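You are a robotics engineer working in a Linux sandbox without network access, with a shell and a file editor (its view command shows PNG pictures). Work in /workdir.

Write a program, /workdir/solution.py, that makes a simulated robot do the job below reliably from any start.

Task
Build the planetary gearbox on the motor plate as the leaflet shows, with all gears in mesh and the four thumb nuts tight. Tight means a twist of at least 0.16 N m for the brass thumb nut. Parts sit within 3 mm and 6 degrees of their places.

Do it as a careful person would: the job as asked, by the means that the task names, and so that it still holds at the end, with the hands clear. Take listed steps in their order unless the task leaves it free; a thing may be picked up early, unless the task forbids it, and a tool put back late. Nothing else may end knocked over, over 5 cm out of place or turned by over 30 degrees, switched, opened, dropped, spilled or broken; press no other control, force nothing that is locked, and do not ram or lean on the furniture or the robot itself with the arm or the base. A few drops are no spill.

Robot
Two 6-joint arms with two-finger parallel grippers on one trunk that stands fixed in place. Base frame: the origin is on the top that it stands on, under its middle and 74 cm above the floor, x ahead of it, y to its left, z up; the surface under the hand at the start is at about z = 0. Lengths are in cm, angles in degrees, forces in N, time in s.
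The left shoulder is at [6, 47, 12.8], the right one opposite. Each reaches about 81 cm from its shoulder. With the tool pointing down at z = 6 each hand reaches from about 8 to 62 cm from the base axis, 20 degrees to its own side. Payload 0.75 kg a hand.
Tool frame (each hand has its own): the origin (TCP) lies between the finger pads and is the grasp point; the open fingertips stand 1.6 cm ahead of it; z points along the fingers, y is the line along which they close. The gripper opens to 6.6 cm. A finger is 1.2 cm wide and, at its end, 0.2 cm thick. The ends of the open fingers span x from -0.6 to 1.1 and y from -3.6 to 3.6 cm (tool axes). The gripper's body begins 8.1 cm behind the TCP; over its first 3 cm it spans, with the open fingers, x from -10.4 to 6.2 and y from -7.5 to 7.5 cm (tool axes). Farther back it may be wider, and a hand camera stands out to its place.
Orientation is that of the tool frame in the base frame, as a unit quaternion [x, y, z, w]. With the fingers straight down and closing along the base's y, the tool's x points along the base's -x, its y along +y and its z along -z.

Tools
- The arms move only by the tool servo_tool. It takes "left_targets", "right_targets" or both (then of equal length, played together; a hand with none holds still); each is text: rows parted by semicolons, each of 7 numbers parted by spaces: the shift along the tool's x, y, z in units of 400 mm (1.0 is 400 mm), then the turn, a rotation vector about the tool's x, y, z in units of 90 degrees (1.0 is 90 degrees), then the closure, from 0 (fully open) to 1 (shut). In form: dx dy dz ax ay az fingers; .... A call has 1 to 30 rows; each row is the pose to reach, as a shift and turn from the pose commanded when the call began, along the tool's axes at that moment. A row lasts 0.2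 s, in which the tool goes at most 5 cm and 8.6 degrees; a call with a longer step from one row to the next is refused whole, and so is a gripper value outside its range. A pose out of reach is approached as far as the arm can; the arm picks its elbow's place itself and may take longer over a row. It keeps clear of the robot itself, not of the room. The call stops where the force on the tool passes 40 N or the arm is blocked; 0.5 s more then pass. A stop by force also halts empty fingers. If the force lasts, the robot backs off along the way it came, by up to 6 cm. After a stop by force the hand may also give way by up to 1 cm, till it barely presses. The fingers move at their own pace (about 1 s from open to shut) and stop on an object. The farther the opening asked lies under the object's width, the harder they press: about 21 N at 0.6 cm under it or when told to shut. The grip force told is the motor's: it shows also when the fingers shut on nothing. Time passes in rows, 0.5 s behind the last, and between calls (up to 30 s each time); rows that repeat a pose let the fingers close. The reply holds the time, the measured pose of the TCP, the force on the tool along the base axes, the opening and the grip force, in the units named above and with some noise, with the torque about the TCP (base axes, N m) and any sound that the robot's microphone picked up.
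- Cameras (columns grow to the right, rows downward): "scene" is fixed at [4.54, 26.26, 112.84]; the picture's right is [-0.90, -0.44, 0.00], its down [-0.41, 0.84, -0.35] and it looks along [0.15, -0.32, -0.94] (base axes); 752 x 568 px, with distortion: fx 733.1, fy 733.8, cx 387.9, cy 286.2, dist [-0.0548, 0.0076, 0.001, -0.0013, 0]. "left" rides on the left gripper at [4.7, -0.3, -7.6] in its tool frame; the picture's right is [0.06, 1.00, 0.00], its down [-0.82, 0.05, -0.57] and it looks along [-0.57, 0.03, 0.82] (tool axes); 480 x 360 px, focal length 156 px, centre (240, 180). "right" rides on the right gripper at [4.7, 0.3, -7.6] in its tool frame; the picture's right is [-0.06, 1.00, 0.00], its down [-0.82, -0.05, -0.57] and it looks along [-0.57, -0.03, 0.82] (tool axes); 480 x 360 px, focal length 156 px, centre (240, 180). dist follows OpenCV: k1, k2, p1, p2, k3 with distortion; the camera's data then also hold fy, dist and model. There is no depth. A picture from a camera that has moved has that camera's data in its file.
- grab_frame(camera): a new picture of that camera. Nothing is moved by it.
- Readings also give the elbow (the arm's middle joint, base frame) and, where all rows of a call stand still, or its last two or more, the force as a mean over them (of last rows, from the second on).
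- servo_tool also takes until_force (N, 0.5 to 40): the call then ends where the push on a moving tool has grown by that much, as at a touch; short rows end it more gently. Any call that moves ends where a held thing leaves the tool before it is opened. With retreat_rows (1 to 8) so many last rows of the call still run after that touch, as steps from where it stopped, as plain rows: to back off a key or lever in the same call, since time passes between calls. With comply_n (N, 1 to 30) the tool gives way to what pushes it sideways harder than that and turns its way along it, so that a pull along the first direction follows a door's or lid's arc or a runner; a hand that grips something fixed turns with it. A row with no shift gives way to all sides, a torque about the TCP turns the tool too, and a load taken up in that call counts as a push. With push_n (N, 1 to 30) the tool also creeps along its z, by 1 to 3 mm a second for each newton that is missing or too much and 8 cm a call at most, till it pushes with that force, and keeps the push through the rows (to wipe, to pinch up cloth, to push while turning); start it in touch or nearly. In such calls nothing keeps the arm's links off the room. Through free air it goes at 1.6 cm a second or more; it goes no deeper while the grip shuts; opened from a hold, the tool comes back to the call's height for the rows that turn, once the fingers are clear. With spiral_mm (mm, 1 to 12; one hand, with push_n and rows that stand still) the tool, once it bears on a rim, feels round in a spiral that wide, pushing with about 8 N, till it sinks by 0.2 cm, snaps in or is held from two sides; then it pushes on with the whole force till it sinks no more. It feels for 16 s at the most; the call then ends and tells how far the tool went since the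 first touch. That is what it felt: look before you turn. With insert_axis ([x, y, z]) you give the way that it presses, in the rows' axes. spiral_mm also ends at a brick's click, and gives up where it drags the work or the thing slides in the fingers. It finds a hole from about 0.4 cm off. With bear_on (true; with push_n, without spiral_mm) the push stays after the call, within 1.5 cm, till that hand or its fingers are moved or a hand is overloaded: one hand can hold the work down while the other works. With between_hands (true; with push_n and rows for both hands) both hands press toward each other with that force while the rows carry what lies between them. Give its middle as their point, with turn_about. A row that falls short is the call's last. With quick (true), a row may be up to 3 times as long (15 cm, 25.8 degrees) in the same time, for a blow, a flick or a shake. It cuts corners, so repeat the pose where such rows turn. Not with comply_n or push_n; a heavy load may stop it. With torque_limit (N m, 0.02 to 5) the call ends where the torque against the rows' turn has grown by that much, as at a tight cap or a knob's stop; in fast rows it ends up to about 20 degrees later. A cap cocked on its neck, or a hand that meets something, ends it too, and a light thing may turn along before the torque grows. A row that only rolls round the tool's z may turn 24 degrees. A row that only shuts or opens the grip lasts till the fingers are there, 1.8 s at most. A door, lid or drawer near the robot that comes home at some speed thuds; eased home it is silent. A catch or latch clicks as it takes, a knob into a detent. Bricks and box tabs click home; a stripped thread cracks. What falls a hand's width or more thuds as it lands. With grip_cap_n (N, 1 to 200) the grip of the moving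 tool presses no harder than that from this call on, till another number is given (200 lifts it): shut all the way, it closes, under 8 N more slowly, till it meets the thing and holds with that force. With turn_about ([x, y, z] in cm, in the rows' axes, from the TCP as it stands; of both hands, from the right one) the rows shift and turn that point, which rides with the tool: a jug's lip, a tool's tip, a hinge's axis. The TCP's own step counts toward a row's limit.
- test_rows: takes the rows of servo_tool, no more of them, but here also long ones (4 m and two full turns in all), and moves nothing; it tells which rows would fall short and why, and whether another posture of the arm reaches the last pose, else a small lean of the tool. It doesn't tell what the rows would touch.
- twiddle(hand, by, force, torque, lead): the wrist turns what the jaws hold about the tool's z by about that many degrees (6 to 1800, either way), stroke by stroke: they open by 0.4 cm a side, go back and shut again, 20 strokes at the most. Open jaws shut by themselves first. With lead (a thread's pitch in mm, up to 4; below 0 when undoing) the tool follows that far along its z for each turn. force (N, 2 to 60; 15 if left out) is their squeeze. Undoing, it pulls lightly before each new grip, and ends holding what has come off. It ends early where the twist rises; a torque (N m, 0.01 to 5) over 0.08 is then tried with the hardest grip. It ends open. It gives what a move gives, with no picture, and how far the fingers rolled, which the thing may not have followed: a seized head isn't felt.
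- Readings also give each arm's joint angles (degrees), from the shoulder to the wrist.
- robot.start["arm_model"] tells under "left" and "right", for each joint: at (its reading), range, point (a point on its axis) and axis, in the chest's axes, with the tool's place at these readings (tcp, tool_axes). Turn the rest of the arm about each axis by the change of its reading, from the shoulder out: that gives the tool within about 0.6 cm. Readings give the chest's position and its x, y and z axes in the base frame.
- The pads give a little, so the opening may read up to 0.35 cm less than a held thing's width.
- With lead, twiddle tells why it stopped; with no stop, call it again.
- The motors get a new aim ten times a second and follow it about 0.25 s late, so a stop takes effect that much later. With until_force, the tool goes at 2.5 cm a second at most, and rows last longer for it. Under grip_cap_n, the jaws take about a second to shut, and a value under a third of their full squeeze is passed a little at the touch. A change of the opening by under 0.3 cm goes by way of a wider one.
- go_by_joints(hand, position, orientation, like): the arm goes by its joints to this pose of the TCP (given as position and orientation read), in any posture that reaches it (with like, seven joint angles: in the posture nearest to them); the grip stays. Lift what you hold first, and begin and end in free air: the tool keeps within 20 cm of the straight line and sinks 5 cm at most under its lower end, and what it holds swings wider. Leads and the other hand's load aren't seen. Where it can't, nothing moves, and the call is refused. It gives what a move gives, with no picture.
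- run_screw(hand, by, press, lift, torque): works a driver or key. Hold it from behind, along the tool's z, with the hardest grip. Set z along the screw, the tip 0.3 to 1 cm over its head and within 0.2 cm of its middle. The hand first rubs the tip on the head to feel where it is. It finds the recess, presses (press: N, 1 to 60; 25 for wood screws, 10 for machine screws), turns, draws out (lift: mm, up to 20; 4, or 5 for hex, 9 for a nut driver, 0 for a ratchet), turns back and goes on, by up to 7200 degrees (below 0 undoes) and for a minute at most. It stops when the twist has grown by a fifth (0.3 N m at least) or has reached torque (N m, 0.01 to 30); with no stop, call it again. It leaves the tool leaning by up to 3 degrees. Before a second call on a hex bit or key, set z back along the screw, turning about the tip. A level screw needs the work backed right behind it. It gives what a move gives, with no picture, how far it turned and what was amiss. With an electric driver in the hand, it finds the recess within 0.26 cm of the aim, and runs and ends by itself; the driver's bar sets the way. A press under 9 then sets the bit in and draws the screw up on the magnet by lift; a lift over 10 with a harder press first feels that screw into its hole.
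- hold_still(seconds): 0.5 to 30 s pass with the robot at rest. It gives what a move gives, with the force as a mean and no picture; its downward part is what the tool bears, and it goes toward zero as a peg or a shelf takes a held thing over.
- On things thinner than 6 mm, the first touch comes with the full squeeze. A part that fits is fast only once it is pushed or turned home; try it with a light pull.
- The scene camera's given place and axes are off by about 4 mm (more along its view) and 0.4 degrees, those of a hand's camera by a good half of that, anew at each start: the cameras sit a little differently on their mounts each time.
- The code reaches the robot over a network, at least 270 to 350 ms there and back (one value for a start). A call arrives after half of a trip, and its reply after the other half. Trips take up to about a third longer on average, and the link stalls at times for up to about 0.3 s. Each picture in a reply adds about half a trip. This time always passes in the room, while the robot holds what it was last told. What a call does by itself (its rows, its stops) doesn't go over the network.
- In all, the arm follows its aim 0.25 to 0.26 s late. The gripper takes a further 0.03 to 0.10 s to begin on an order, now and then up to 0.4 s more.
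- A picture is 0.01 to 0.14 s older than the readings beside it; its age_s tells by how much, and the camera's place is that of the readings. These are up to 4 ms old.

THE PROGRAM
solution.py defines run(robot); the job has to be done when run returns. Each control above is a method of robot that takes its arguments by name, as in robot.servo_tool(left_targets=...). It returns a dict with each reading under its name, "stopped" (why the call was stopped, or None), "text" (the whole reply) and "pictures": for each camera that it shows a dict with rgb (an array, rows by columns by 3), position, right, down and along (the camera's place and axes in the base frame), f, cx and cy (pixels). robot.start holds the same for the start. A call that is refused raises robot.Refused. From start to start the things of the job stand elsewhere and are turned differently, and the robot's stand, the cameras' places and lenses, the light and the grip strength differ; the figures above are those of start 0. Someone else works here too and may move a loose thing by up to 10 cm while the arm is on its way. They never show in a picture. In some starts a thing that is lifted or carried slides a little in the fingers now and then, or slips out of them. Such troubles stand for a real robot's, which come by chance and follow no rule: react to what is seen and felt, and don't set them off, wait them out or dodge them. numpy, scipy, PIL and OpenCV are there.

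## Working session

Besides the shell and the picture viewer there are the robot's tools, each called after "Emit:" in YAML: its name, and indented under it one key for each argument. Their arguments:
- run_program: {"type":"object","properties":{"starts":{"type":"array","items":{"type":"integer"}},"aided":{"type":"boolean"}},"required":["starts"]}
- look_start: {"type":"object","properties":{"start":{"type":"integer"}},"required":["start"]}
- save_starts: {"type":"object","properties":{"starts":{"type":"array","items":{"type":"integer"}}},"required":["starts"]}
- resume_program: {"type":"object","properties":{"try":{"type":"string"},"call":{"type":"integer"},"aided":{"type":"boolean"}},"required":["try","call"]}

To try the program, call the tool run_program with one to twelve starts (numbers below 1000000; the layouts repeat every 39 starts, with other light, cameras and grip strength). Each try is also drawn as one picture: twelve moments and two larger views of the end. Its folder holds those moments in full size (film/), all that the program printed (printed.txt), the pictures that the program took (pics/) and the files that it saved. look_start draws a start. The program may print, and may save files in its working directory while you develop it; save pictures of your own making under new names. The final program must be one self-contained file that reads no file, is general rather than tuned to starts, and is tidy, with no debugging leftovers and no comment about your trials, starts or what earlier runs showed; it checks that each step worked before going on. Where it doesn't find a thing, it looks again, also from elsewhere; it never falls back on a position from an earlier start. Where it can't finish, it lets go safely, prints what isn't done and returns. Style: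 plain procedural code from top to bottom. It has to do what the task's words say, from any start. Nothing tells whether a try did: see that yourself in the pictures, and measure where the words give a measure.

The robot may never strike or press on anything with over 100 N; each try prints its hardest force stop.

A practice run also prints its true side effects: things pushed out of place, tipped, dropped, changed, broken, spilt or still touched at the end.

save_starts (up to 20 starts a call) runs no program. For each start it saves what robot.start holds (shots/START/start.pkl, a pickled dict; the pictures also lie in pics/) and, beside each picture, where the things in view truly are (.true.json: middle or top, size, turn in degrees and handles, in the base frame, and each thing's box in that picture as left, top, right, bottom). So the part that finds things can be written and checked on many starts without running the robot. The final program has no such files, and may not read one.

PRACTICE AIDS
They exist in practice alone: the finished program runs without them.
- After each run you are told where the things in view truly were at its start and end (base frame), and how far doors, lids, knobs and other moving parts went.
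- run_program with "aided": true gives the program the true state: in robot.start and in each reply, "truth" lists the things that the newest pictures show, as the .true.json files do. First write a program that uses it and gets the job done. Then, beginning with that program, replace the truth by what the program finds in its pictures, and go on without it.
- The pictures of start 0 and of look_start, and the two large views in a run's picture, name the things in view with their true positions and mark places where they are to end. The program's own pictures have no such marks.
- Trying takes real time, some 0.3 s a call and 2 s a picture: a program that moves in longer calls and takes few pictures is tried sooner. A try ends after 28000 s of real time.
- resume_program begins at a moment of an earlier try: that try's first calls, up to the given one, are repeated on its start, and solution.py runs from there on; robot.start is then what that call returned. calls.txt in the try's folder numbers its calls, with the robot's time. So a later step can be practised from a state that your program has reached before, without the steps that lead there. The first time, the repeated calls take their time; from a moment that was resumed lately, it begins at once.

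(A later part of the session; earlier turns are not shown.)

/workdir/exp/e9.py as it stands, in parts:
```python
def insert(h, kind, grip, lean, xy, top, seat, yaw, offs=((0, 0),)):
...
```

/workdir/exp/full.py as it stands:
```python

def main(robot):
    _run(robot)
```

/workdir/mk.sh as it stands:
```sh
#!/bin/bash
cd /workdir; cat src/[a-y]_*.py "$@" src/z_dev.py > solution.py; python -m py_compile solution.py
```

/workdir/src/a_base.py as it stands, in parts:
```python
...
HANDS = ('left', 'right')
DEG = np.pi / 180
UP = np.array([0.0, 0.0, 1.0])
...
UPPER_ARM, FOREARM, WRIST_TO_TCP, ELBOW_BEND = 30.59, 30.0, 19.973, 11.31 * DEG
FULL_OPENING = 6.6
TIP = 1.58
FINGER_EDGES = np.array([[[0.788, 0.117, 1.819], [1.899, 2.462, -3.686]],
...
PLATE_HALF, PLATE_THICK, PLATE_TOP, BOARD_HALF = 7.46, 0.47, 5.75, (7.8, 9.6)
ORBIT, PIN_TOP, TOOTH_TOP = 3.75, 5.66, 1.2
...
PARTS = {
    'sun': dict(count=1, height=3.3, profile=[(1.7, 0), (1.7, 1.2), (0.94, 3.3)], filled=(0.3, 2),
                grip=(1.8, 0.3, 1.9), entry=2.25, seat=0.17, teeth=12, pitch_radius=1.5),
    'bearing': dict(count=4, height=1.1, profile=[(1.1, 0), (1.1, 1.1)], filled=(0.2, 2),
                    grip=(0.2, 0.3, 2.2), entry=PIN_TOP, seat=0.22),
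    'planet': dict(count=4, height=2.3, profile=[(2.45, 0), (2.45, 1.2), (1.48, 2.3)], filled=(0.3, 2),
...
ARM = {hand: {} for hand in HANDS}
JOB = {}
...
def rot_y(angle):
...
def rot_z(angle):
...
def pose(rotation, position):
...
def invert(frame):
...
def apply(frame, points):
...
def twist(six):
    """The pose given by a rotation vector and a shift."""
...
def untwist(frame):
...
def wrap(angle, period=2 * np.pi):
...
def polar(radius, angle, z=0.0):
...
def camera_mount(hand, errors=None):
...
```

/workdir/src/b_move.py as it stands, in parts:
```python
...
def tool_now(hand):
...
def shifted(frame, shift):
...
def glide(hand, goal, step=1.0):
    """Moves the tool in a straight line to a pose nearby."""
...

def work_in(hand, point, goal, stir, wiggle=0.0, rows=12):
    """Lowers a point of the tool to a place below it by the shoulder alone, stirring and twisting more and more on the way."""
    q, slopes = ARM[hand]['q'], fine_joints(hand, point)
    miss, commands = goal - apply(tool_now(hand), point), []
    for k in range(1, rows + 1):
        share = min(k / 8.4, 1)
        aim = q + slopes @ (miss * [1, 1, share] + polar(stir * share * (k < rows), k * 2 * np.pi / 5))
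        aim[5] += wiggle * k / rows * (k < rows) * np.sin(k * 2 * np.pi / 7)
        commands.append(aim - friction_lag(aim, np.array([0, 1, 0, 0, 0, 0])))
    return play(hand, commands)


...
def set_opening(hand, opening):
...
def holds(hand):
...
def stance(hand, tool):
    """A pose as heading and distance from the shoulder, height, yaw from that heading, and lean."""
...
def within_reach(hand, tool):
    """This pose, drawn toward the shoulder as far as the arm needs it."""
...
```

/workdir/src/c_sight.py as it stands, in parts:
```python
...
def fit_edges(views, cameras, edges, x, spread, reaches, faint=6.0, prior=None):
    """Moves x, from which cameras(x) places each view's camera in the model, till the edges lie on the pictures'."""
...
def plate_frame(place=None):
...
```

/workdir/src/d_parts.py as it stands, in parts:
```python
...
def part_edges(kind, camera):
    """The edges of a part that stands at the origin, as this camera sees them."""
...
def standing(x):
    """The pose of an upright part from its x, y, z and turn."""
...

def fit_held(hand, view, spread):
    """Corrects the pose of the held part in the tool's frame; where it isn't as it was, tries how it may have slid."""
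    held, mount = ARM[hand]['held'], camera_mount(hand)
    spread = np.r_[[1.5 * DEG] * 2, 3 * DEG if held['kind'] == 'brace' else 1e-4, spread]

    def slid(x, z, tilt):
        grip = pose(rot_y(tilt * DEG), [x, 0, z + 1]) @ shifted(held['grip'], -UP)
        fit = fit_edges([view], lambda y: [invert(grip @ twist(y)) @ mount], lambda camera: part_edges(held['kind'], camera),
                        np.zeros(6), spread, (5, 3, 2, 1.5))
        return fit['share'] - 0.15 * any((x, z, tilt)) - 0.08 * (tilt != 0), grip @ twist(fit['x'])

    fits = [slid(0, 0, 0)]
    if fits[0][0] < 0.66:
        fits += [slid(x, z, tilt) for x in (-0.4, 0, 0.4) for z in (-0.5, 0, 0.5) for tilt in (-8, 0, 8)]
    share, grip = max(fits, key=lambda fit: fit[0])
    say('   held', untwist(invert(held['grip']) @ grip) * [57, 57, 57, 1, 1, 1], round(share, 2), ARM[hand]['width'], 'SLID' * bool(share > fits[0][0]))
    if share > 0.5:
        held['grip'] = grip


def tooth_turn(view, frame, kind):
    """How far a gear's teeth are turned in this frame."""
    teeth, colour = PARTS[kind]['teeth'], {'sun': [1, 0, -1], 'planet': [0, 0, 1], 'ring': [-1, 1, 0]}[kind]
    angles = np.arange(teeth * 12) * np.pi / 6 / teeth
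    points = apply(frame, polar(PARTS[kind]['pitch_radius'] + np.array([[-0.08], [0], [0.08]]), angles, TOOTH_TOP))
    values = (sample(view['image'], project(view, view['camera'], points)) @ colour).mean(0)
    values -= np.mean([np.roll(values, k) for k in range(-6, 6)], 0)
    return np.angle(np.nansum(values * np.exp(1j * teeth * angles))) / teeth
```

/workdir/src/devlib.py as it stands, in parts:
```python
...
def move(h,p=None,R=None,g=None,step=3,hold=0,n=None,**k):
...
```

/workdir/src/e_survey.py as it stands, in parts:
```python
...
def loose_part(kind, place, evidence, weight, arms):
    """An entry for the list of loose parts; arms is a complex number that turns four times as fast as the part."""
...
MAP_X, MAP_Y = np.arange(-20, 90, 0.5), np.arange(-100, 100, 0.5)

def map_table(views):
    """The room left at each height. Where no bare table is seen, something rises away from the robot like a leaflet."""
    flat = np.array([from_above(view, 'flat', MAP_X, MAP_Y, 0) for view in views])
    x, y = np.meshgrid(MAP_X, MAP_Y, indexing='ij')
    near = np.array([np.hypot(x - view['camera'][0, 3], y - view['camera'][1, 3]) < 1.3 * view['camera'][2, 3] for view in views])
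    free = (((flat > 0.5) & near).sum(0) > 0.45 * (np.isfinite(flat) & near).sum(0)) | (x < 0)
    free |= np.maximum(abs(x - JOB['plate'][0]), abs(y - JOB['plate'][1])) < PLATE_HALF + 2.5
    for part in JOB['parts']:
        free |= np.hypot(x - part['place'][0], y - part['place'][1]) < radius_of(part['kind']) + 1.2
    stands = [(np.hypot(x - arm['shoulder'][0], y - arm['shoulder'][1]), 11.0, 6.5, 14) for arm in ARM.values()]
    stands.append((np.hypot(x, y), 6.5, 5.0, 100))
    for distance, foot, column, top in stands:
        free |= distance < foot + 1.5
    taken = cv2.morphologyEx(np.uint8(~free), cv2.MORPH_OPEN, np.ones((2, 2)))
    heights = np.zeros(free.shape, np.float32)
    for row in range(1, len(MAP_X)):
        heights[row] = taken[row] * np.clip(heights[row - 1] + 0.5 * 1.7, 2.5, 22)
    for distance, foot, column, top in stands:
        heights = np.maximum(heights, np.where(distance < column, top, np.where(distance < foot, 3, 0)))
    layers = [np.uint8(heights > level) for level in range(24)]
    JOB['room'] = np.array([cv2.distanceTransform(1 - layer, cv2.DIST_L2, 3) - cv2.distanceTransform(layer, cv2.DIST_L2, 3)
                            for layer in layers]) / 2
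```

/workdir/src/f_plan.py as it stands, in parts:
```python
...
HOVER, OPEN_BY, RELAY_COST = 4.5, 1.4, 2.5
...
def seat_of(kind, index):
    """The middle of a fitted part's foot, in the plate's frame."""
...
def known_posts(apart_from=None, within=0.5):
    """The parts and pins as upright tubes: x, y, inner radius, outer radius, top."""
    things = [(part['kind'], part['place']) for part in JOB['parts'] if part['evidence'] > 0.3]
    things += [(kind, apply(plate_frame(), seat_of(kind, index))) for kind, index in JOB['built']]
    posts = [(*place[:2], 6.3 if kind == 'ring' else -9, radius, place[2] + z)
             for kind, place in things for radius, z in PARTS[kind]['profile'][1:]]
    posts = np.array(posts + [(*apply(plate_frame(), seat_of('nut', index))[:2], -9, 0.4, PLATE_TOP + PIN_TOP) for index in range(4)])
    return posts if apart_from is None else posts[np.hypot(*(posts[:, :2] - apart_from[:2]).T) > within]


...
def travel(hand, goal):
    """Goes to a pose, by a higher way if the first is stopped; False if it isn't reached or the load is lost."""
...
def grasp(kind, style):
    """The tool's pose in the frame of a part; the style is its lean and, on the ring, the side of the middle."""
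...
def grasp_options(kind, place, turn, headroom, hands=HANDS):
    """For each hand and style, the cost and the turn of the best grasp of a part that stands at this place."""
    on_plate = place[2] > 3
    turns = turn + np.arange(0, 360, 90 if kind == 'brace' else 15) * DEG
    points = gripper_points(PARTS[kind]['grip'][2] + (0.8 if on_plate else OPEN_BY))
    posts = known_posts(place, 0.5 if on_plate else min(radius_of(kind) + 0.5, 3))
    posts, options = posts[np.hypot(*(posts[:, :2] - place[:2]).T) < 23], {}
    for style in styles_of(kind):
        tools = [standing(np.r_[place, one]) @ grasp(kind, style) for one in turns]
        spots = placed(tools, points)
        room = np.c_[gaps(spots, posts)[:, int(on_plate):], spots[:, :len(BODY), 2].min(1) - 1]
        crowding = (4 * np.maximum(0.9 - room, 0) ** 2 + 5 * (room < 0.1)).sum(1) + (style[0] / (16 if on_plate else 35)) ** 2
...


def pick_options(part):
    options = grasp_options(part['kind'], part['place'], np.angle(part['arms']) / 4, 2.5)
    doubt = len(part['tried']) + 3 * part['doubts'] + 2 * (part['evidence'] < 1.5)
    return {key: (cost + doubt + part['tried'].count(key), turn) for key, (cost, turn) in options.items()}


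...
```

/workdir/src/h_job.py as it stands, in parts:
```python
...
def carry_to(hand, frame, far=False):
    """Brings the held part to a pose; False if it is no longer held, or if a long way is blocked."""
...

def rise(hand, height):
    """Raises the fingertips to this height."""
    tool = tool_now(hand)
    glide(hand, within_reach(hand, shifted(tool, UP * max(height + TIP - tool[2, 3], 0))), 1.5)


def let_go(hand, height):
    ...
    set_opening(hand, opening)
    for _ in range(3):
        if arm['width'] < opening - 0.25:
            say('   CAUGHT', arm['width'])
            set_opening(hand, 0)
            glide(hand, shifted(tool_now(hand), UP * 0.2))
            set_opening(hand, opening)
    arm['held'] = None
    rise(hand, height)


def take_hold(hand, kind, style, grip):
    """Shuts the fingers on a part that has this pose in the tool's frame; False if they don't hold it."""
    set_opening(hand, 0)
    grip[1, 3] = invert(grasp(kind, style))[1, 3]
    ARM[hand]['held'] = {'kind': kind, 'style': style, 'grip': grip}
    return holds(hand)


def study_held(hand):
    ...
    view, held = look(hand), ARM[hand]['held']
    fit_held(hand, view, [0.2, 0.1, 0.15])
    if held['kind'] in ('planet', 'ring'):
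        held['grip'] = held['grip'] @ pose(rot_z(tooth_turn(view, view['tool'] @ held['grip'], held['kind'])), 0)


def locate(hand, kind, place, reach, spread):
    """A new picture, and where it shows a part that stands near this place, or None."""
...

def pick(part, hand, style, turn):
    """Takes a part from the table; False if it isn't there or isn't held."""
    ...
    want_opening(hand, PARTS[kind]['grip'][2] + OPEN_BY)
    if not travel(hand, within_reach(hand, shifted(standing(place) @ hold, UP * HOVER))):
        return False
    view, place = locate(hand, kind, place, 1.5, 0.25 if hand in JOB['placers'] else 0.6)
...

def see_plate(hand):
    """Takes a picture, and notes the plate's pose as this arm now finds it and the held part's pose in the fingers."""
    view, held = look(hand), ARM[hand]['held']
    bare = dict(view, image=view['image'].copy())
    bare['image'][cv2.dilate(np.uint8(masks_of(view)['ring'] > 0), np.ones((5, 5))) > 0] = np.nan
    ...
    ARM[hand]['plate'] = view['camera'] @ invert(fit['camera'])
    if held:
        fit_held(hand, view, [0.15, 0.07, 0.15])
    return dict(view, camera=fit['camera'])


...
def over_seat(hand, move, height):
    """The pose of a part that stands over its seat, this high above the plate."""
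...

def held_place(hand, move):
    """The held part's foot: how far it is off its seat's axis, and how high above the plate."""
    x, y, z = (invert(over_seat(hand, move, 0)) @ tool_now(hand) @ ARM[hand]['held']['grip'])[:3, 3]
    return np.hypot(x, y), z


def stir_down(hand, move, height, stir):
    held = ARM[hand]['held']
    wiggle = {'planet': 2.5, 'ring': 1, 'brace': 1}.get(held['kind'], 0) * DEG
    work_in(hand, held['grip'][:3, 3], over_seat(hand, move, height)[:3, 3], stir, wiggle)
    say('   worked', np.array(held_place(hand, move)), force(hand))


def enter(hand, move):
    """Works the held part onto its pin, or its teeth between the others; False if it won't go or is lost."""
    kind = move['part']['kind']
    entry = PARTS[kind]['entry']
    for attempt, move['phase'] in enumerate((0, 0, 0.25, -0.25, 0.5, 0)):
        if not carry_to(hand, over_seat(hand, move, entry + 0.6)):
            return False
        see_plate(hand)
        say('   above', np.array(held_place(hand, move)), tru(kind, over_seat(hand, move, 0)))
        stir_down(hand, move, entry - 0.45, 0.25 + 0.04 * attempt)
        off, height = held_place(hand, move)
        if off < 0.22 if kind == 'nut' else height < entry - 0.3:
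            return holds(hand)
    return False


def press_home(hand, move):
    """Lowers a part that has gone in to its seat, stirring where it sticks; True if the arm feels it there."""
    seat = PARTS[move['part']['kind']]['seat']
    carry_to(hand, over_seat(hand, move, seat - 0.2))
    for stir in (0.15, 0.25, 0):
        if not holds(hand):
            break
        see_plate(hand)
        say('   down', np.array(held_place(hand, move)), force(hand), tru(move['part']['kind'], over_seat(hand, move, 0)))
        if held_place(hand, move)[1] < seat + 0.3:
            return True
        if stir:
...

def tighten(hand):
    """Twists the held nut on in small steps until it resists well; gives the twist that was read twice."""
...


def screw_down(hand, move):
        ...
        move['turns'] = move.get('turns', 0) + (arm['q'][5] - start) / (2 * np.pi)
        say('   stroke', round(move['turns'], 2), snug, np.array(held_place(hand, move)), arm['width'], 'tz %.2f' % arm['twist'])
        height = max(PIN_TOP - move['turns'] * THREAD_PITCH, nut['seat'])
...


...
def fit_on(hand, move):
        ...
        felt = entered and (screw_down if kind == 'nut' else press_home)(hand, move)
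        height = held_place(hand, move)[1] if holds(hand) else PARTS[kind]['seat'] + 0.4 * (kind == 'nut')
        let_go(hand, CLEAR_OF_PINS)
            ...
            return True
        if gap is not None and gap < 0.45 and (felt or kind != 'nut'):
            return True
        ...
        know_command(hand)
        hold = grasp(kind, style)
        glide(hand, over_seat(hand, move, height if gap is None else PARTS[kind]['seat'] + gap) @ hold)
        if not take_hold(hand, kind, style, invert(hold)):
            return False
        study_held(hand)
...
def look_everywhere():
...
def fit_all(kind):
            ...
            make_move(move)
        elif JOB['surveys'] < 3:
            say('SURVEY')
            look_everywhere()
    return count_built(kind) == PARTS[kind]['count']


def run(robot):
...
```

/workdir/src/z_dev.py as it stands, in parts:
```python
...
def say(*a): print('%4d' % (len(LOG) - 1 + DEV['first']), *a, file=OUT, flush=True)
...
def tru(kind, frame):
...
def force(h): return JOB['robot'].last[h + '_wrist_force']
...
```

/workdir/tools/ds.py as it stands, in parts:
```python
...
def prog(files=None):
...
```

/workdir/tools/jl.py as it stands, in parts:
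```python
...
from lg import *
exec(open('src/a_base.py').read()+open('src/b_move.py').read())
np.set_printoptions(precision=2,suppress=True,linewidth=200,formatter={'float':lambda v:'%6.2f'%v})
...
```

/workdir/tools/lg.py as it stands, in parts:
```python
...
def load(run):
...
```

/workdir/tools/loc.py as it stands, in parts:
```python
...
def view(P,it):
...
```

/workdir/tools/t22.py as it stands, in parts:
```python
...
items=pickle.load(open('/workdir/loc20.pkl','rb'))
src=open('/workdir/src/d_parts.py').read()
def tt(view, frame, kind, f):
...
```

```bash
cd /workdir; cp -r src src_028; python - <<'E'
import re
def sub(f,a,b):
    s=open(f).read(); assert s.count(a)==1,(f,a,s.count(a)); open(f,'w').write(s.replace(a,b))
# held fit
s=open('src/d_parts.py').read(); i=s.index('def fit_held'); j=s.index('def tooth_turn')
s=s[:i]+'''def fit_held(hand, view):
    """Corrects the pose of the held part in the tool's frame; where it isn't as it was taken, tries how it may have slid."""
    held, mount = ARM[hand]['held'], camera_mount(hand)
    spread = np.r_[[1.5 * DEG] * 2, 3 * DEG if held['kind'] == 'brace' else 1e-4, 0.25, 0.1, 0.1]

    def fit_near(grip, x):
        fit = fit_edges([view], lambda y: [invert(grip @ twist(y)) @ mount], lambda camera: part_edges(held['kind'], camera),
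                        x, spread, (5, 3, 2, 1.5), prior=np.zeros(6))
        return fit['share'], grip @ twist(fit['x'])

    share, grip = fit_near(held['taken'], untwist(invert(held['taken']) @ held['grip']))
    say('   held', untwist(invert(held['taken']) @ grip) * [57, 57, 57, 1, 1, 1], round(share, 2), ARM[hand]['width'])
    if share > 0.5:
        held['grip'] = grip
        return
    slides = [pose(rot_y(tilt * DEG), [x, 0, z + 1]) for x in (-0.4, 0, 0.4) for z in (-0.5, 0, 0.5) for tilt in (-8, 0, 8)]
    share, grip = max((fit_near(slide @ shifted(held['grip'], -UP), np.zeros(6)) for slide in slides), key=lambda fit: fit[0])
    if share > 0.72:
        say('   SLID', untwist(invert(held['taken']) @ grip) * [57, 57, 57, 1, 1, 1], round(share, 2))
        held['grip'] = held['taken'] = grip


'''+s[j:]
open('src/d_parts.py','w').write(s)

f='src/h_job.py'
sub(f,'''def take_hold(hand, kind, style, grip):
    """Shuts the fingers on a part that has this pose in the tool's frame; False if they don't hold it."""
    set_opening(hand, 0)
    grip[1, 3] = invert(grasp(kind, style))[1, 3]
    ARM[hand]['held'] = {'kind': kind, 'style': style, 'grip': grip}
''','''def take_hold(hand, kind, style, frame):
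    """Shuts the fingers on a part that has this pose; False if they don't hold it."""
    set_opening(hand, 0)
    grip = invert(tool_now(hand)) @ frame
    grip[1, 3] = invert(grasp(kind, style))[1, 3]
    ARM[hand]['held'] = {'kind': kind, 'style': style, 'grip': grip, 'taken': grip}
''')
sub(f,'''    fit_held(hand, view, [0.2, 0.1, 0.15])
    if held['kind'] in ('planet', 'ring'):
        held['grip'] = held['grip'] @ pose(rot_z(tooth_turn(view, view['tool'] @ held['grip'], held['kind'])), 0)
''','''    fit_held(hand, view)
    if held['kind'] in ('planet', 'ring'):
        turn = pose(rot_z(tooth_turn(view, view['tool'] @ held['grip'], held['kind'])), 0)
        held.update(grip=held['grip'] @ turn, taken=held['taken'] @ turn)
''')
sub(f,'''    if not travel(hand, within_reach(hand, shifted(standing(place) @ hold, UP * HOVER))):
''','''    if not travel(hand, within_reach(hand, standing(place) @ hold @ pose(np.eye(3), -UP * HOVER))):
''')
sub(f,'''    for _ in range(3):
        glide(hand, standing(place) @ hold)
        place = locate(hand, kind, place, 0.5, 0.2)[1]
        if place is None:
            say('   NOT THERE close')
            rise(hand, HOVER + 1)
            return False
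        grip = invert(tool_now(hand)) @ standing(place)
        if (abs((grip @ hold)[:3, 3]) < [0.2, 0.3, 0.22]).all():
            break
    if take_hold(hand, kind, style, grip):
        glide(hand, shifted(tool_now(hand), UP * 2.5))
    if not holds(hand):
''','''    place = straddle(hand, kind, place, hold)
    if place is None:
        say('   NOT THERE close')
        back_off(hand)
        return False
    if take_hold(hand, kind, style, standing(place)):
        glide(hand, shifted(tool_now(hand), UP * 2.5 + away_from_foot(hand)))
    if not holds(hand):
''')
sub(f,'''def pick(part''','''def away_from_foot(hand):
    """A step that takes the tool out from the arm's foot, if it is close to it."""
    heading, distance = stance(hand, tool_now(hand))[:2]
    return polar(np.clip(FOOT_RADIUS + 4.5 - distance, 0, 1.5), heading)


def back_off(hand):
    glide(hand, tool_now(hand) @ pose(np.eye(3), -UP * HOVER))


def straddle(hand, kind, place, hold):
    """Brings the open fingers round a part; gives its place, or None if it isn't seen between them."""
    for _ in range(3):
        if not glide(hand, standing(place) @ hold) and away_from_foot(hand).any():
            glide(hand, shifted(standing(place) @ hold, away_from_foot(hand)))
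            glide(hand, standing(place) @ hold, 0.3)
        place = locate(hand, kind, place, 0.5, 0.2)[1]
        if place is None:
            return None
        miss = abs((invert(tool_now(hand)) @ standing(place) @ hold)[:3, 3])
        if (miss < [0.2, 0.3, 0.22]).all():
            break
    say('   miss', miss)
    return place if (miss < 0.65).all() else None


def pick(part''')
sub(f,'''    """Takes a picture, and notes the plate's pose as this arm now finds it and the held part's pose in the fingers."""''','''    """Takes a picture, and notes the plate's pose as this arm now finds it."""''')
sub(f,'''    if held:
        fit_held(hand, view, [0.15, 0.07, 0.15])
''','')
s=open(f).read(); i=s.index('def held_place'); j=s.index('def tighten')
s=s[:i]+'''def held_place(hand, move):
    """The held part's foot: how far it is off its seat's axis along the plate's x and y, and how high above the plate."""
    foot = (invert(ARM[hand]['plate']) @ tool_now(hand) @ ARM[hand]['held']['grip'])[:3, 3]
    return foot - seat_of(move['part']['kind'], move['index']) * [1, 1, 0]


def stir_down(hand, move, height, stir, lead=0):
    """Stirs the held part down to a height, aiming beside its seat by lead; True if it gets there."""
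    held = ARM[hand]['held']
    wiggle = {'planet': 2.5, 'ring': 1, 'brace': 1}.get(held['kind'], 0) * DEG
    work_in(hand, held['grip'][:3, 3], over_seat(hand, move, height)[:3, 3] + lead, stir, wiggle)
    say('   worked', held_place(hand, move), round(height, 2), force(hand))
    return held_place(hand, move)[2] < height + 0.2


def enter(hand, move):
    """Works the held part onto its pin, or its teeth between the others; False if it won't go or is lost."""
    kind, lead = move['part']['kind'], np.zeros(3)
    entry = PARTS[kind]['entry']
    for attempt, move['phase'] in enumerate((0, 0, 0.25, -0.25, 0.5, 0)):
        if not carry_to(hand, over_seat(hand, move, entry + 1)):
            return False
        fit_held(hand, see_plate(hand))
        say('   above', held_place(hand, move), tru(kind, over_seat(hand, move, 0)))
        sunk = stir_down(hand, move, entry - 0.5, 0.25 + 0.04 * attempt, lead)
        if kind == 'nut':
            sunk = np.hypot(*held_place(hand, move)[:2]) < 0.22
        elif sunk and entry == PIN_TOP:
            stir_down(hand, move, entry - 1.2, 0.15)
            sunk = held_place(hand, move)[2] < entry - 0.8
        if sunk:
            return holds(hand)
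        lead = np.clip(lead - 0.6 * held_place(hand, move), -0.3, 0.3) * [1, 1, 0]
    return False


def press_home(hand, move):
    """Lowers a part that has gone in to its seat, stirring where it sticks; True if the arm feels it there."""
    seat = PARTS[move['part']['kind']]['seat']
    carry_to(hand, over_seat(hand, move, seat - 0.2))
    for stir in (0.15, 0.25, 0):
        if not holds(hand):
            break
        see_plate(hand)
        x, y, height = held_place(hand, move)
        say('   down', held_place(hand, move), force(hand), tru(move['part']['kind'], over_seat(hand, move, 0)))
        if height < seat + 0.25 and np.hypot(x, y) < 0.5:
            return True
        if stir:
            stir_down(hand, move, seat - 0.3, stir)
    return False


'''+s[j:]
open(f,'w').write(s)
sub(f,'''snug, np.array(held_place(hand, move)), arm''','''snug, held_place(hand, move), arm''')
sub(f,'''    see_plate(hand)
    if PARTS[kind]['entry'] < PIN_TOP:
        carry_to(hand, over_seat(hand, move, PIN_TOP + 0.6))
''','''    fit_held(hand, see_plate(hand))
    if PARTS[kind]['entry'] < PIN_TOP:
        carry_to(hand, over_seat(hand, move, PIN_TOP + 1))
''')
sub(f,"height = held_place(hand, move)[1] if holds","height = held_place(hand, move)[2] if holds")
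sub(f,"if gap is not None and gap < 0.45 and (felt or kind != 'nut'):","if gap is not None and (gap < 0.65 if felt else gap < 0.45 and kind != 'nut'):")
sub(f,'''        hold = grasp(kind, style)
        glide(hand, over_seat(hand, move, height if gap is None else PARTS[kind]['seat'] + gap) @ hold)
        if not take_hold(hand, kind, style, invert(hold)):
''','''        frame = over_seat(hand, move, height if gap is None else PARTS[kind]['seat'] + gap)
        glide(hand, frame @ grasp(kind, style))
        if not take_hold(hand, kind, style, frame):
''')
sub(f,'''        elif JOB['surveys'] < 3:
            say('SURVEY')
            look_everywhere()
''','''        elif JOB['surveys'] < 3:
            say('SURVEY')
            look_everywhere()
        else:
            break
''')
sub('src/b_move.py',"def work_in(hand, point, goal, stir, wiggle=0.0, rows=12):","def work_in(hand, point, goal, stir, wiggle=0.0, rows=14):")
sub('src/b_move.py',"share = min(k / 8.4, 1)","share = min(k / 10, 1)")
# stands
sub('src/a_base.py',"FULL_OPENING = 6.6\n","FOOT_RADIUS, FOOT_TOP = 11.3, 8.9  # the robot keeps its hands out of this space round each arm's foot\nFULL_OPENING = 6.6\n")
f='src/e_survey.py'
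sub(f,'''    stands = [(np.hypot(x - arm['shoulder'][0], y - arm['shoulder'][1]), 11.0, 6.5, 14) for arm in ARM.values()]
    stands.append((np.hypot(x, y), 6.5, 5.0, 100))
    for distance, foot, column, top in stands:
        free |= distance < foot + 1.5
''','''    for post_x, post_y, _, radius, _ in robot_posts():
        free |= np.hypot(x - post_x, y - post_y) < radius + 1
''')
sub(f,'''    for distance, foot, column, top in stands:
        heights = np.maximum(heights, np.where(distance < column, top, np.where(distance < foot, 3, 0)))
''','')
sub(f,'''def map_table''','''def robot_posts():
    """The arms' feet and the scene camera's pole as upright tubes: x, y, inner radius, outer radius, top."""
    return [(*arm['shoulder'][:2], -9, radius, top) for arm in ARM.values() for radius, top in ((FOOT_RADIUS, FOOT_TOP), (7.3, 15))
            ] + [(0, 0, -9, 7.3, 3.5), (0, 0, -9, 5.8, 100)]


def map_table''')
f='src/f_plan.py'
sub(f,'''    """The parts and pins as upright tubes: x, y, inner radius, outer radius, top."""''','''    """The parts, the pins and the robot's own posts as upright tubes."""''')
sub(f,'''    posts = np.array(posts + [(*apply(plate_frame(), seat_of('nut', index))[:2], -9, 0.4, PLATE_TOP + PIN_TOP) for index in range(4)])
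''','''    pins = [(*apply(plate_frame(), seat_of('nut', index))[:2], -9, 0.4, PLATE_TOP + PIN_TOP) for index in range(4)]
    posts = np.array(posts + pins + robot_posts())
''')
sub(f,"posts[np.hypot(*(posts[:, :2] - place[:2]).T) < 23], {}","posts[np.hypot(*(posts[:, :2] - place[:2]).T) - posts[:, 3] < 20], {}")
sub(f,'''    options = grasp_options(part['kind'], part['place'], np.angle(part['arms']) / 4, 2.5)
''','''    x, y = min(((part['place'] - arm['shoulder'])[:2] for arm in ARM.values()), key=np.linalg.norm)
    options = grasp_options(part['kind'], part['place'], np.angle(part['arms']) / 4 if part['kind'] == 'brace' else np.arctan2(y, x), 2.5)
''')
E
grep -n "room'\]" src/*.py | cut -c1-150
cat > tools/t44.py <<'E'
import sys; sys.path.insert(0,'/workdir/tools')
from ds import *
G=prog(); globals().update({k:v for k,v in G.items() if k not in('load','pics','views','truth')})
arm,job=pickle.load(open('/workdir/runs/028_start57/state_534.pkl','rb'))
JOB.update(job,room=np.full((24,len(MAP_X),len(MAP_Y)),20.,np.float32))
for h in HANDS: ARM[h].update(arm[h])
for kind,d,h in (('nut',12.7,14),('bearing',12.6,-59),('planet',14.8,-48),('spacer',16.5,-53),('nut',14.4,-70),('sun',14,0),('ring',18.4,-85),('brace',16,-30)):
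    p=loose_part(kind,np.r_[ARM['left']['shoulder'][:2],0]+polar(d,h*DEG),5,1,1); JOB['parts']=[p]
    o=pick_options(p); print(kind,d,[(k[1],round(float(c),1),int(round(wrap(t-h*DEG)/DEG))) for k,(c,t) in sorted(o.items(),key=lambda kv:kv[1][0])[:6]])
E
python tools/t44.py
```

```text
src/e_survey.py:177:    JOB['room'] = np.array([cv2.distanceTransform(1 - layer, cv2.DIST_L2, 3) - cv2.distanceTransform(layer, cv2.DIST_L2, 3)
src/f_plan.py:49:             for index, size in zip((z - 0.5, 2 * (x - MAP_X[0]) + 0.5, 2 * (y - MAP_Y[0]) + 0.5), JOB['room'].shape)]
src/f_plan.py:51:           np.maximum(np.maximum(across - BOARD_HALF[0], along - BOARD_HALF[1]), z - 1.3), JOB['room'][tuple(cells)] - 0.8]
src/f_plan.py:66:    if JOB['room'] is None:
src/z_dev.py:31:    if not DEV.get('room'): DEV['room'] = 1; np.savez_compressed('room.npz', room=JOB['room'].clip(-30, 30).astype(np.float16))
src/z_dev.py:38:    JOB.update(job, robot=robot, room=np.load('/workdir/runs/%s/room.npz' % run)['room'].astype(np.float32)); DEV['first'] = call
nut 12.7 [((-20, 0), 0.4, 0), ((-30, 0), 0.7, 0), ((40, 0), 11.8, -135), ((-10, 0), 12.0, 0), ((30, 0), 24.1, -135), ((20, 0), 33.3, -150)]
bearing 12.6 [((-20, 0), 0.3, 0), ((-30, 0), 0.7, 0), ((-10, 0), 10.8, 0), ((40, 0), 13.4, -135), ((30, 0), 28.8, -135), ((20, 0), 43.7, -150)]
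planet 14.8 [((-10, 0), 0.1, 0), ((0, 0), 0.1, 0), ((-20, 0), 0.3, 0), ((-30, 0), 0.7, 0), ((30, 0), 1.9, -135), ((40, 0), 2.5, -135)]
spacer 16.5 [((0, 0), 0.0, 0), ((-10, 0), 0.1, 0), ((-20, 0), 0.3, 0), ((-30, 0), 0.7, 0), ((10, 0), 0.9, -120), ((20, 0), 1.3, -120)]
nut 14.4 [((-10, 0), 0.1, 0), ((-20, 0), 0.3, 0), ((-30, 0), 0.7, 0), ((30, 0), 1.9, -135), ((40, 0), 2.5, -135), ((0, 0), 9.6, 0)]
sun 14 [((-10, 0), 0.1, 0), ((-20, 0), 0.3, 0), ((-30, 0), 0.7, 0), ((30, 0), 2.0, -150), ((40, 0), 2.5, -135), ((20, 0), 3.8, -150)]
ring 18.4 [((0, 1), 0.0, 15), ((0, -1), 0.0, -30), ((-10, 1), 0.1, 15), ((-10, -1), 0.1, -30), ((10, 1), 0.2, -15), ((10, -1), 0.2, 15)]
brace 16 [((-10, 0), 0.1, -60), ((-20, 0), 0.3, -60), ((-30, 0), 0.7, -60), ((0, 0), 1.5, -60), ((40, 0), 12.7, -150), ((30, 0), 16.1, -150)]
```

```bash
cd /workdir; python - <<'E'
def sub(f,a,b):
    s=open(f).read(); assert s.count(a)==1,(f,a,s.count(a)); open(f,'w').write(s.replace(a,b))
f='src/h_job.py'
blk='''def away_from_foot(hand):
    """A step that takes the tool out from the arm's foot, if it is close to it."""
    heading, distance = stance(hand, tool_now(hand))[:2]
    return polar(np.clip(FOOT_RADIUS + 4.5 - distance, 0, 1.5), heading)


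'''
sub(f,blk,'')
sub(f,'''def back_off(hand):
    glide(hand, tool_now(hand) @ pose(np.eye(3), -UP * HOVER))


''','')
sub(f,"        back_off(hand)\n","        rise(hand, HOVER + 1)\n")
sub(f,"def rise(",blk+"def rise(")
sub(f,"UP * max(height + TIP - tool[2, 3], 0))), 1.5)","UP * max(height + TIP - tool[2, 3], 0) + away_from_foot(hand))), 1.5)")
E
./mk.sh exp/full.py
```

```text
(no output)
```

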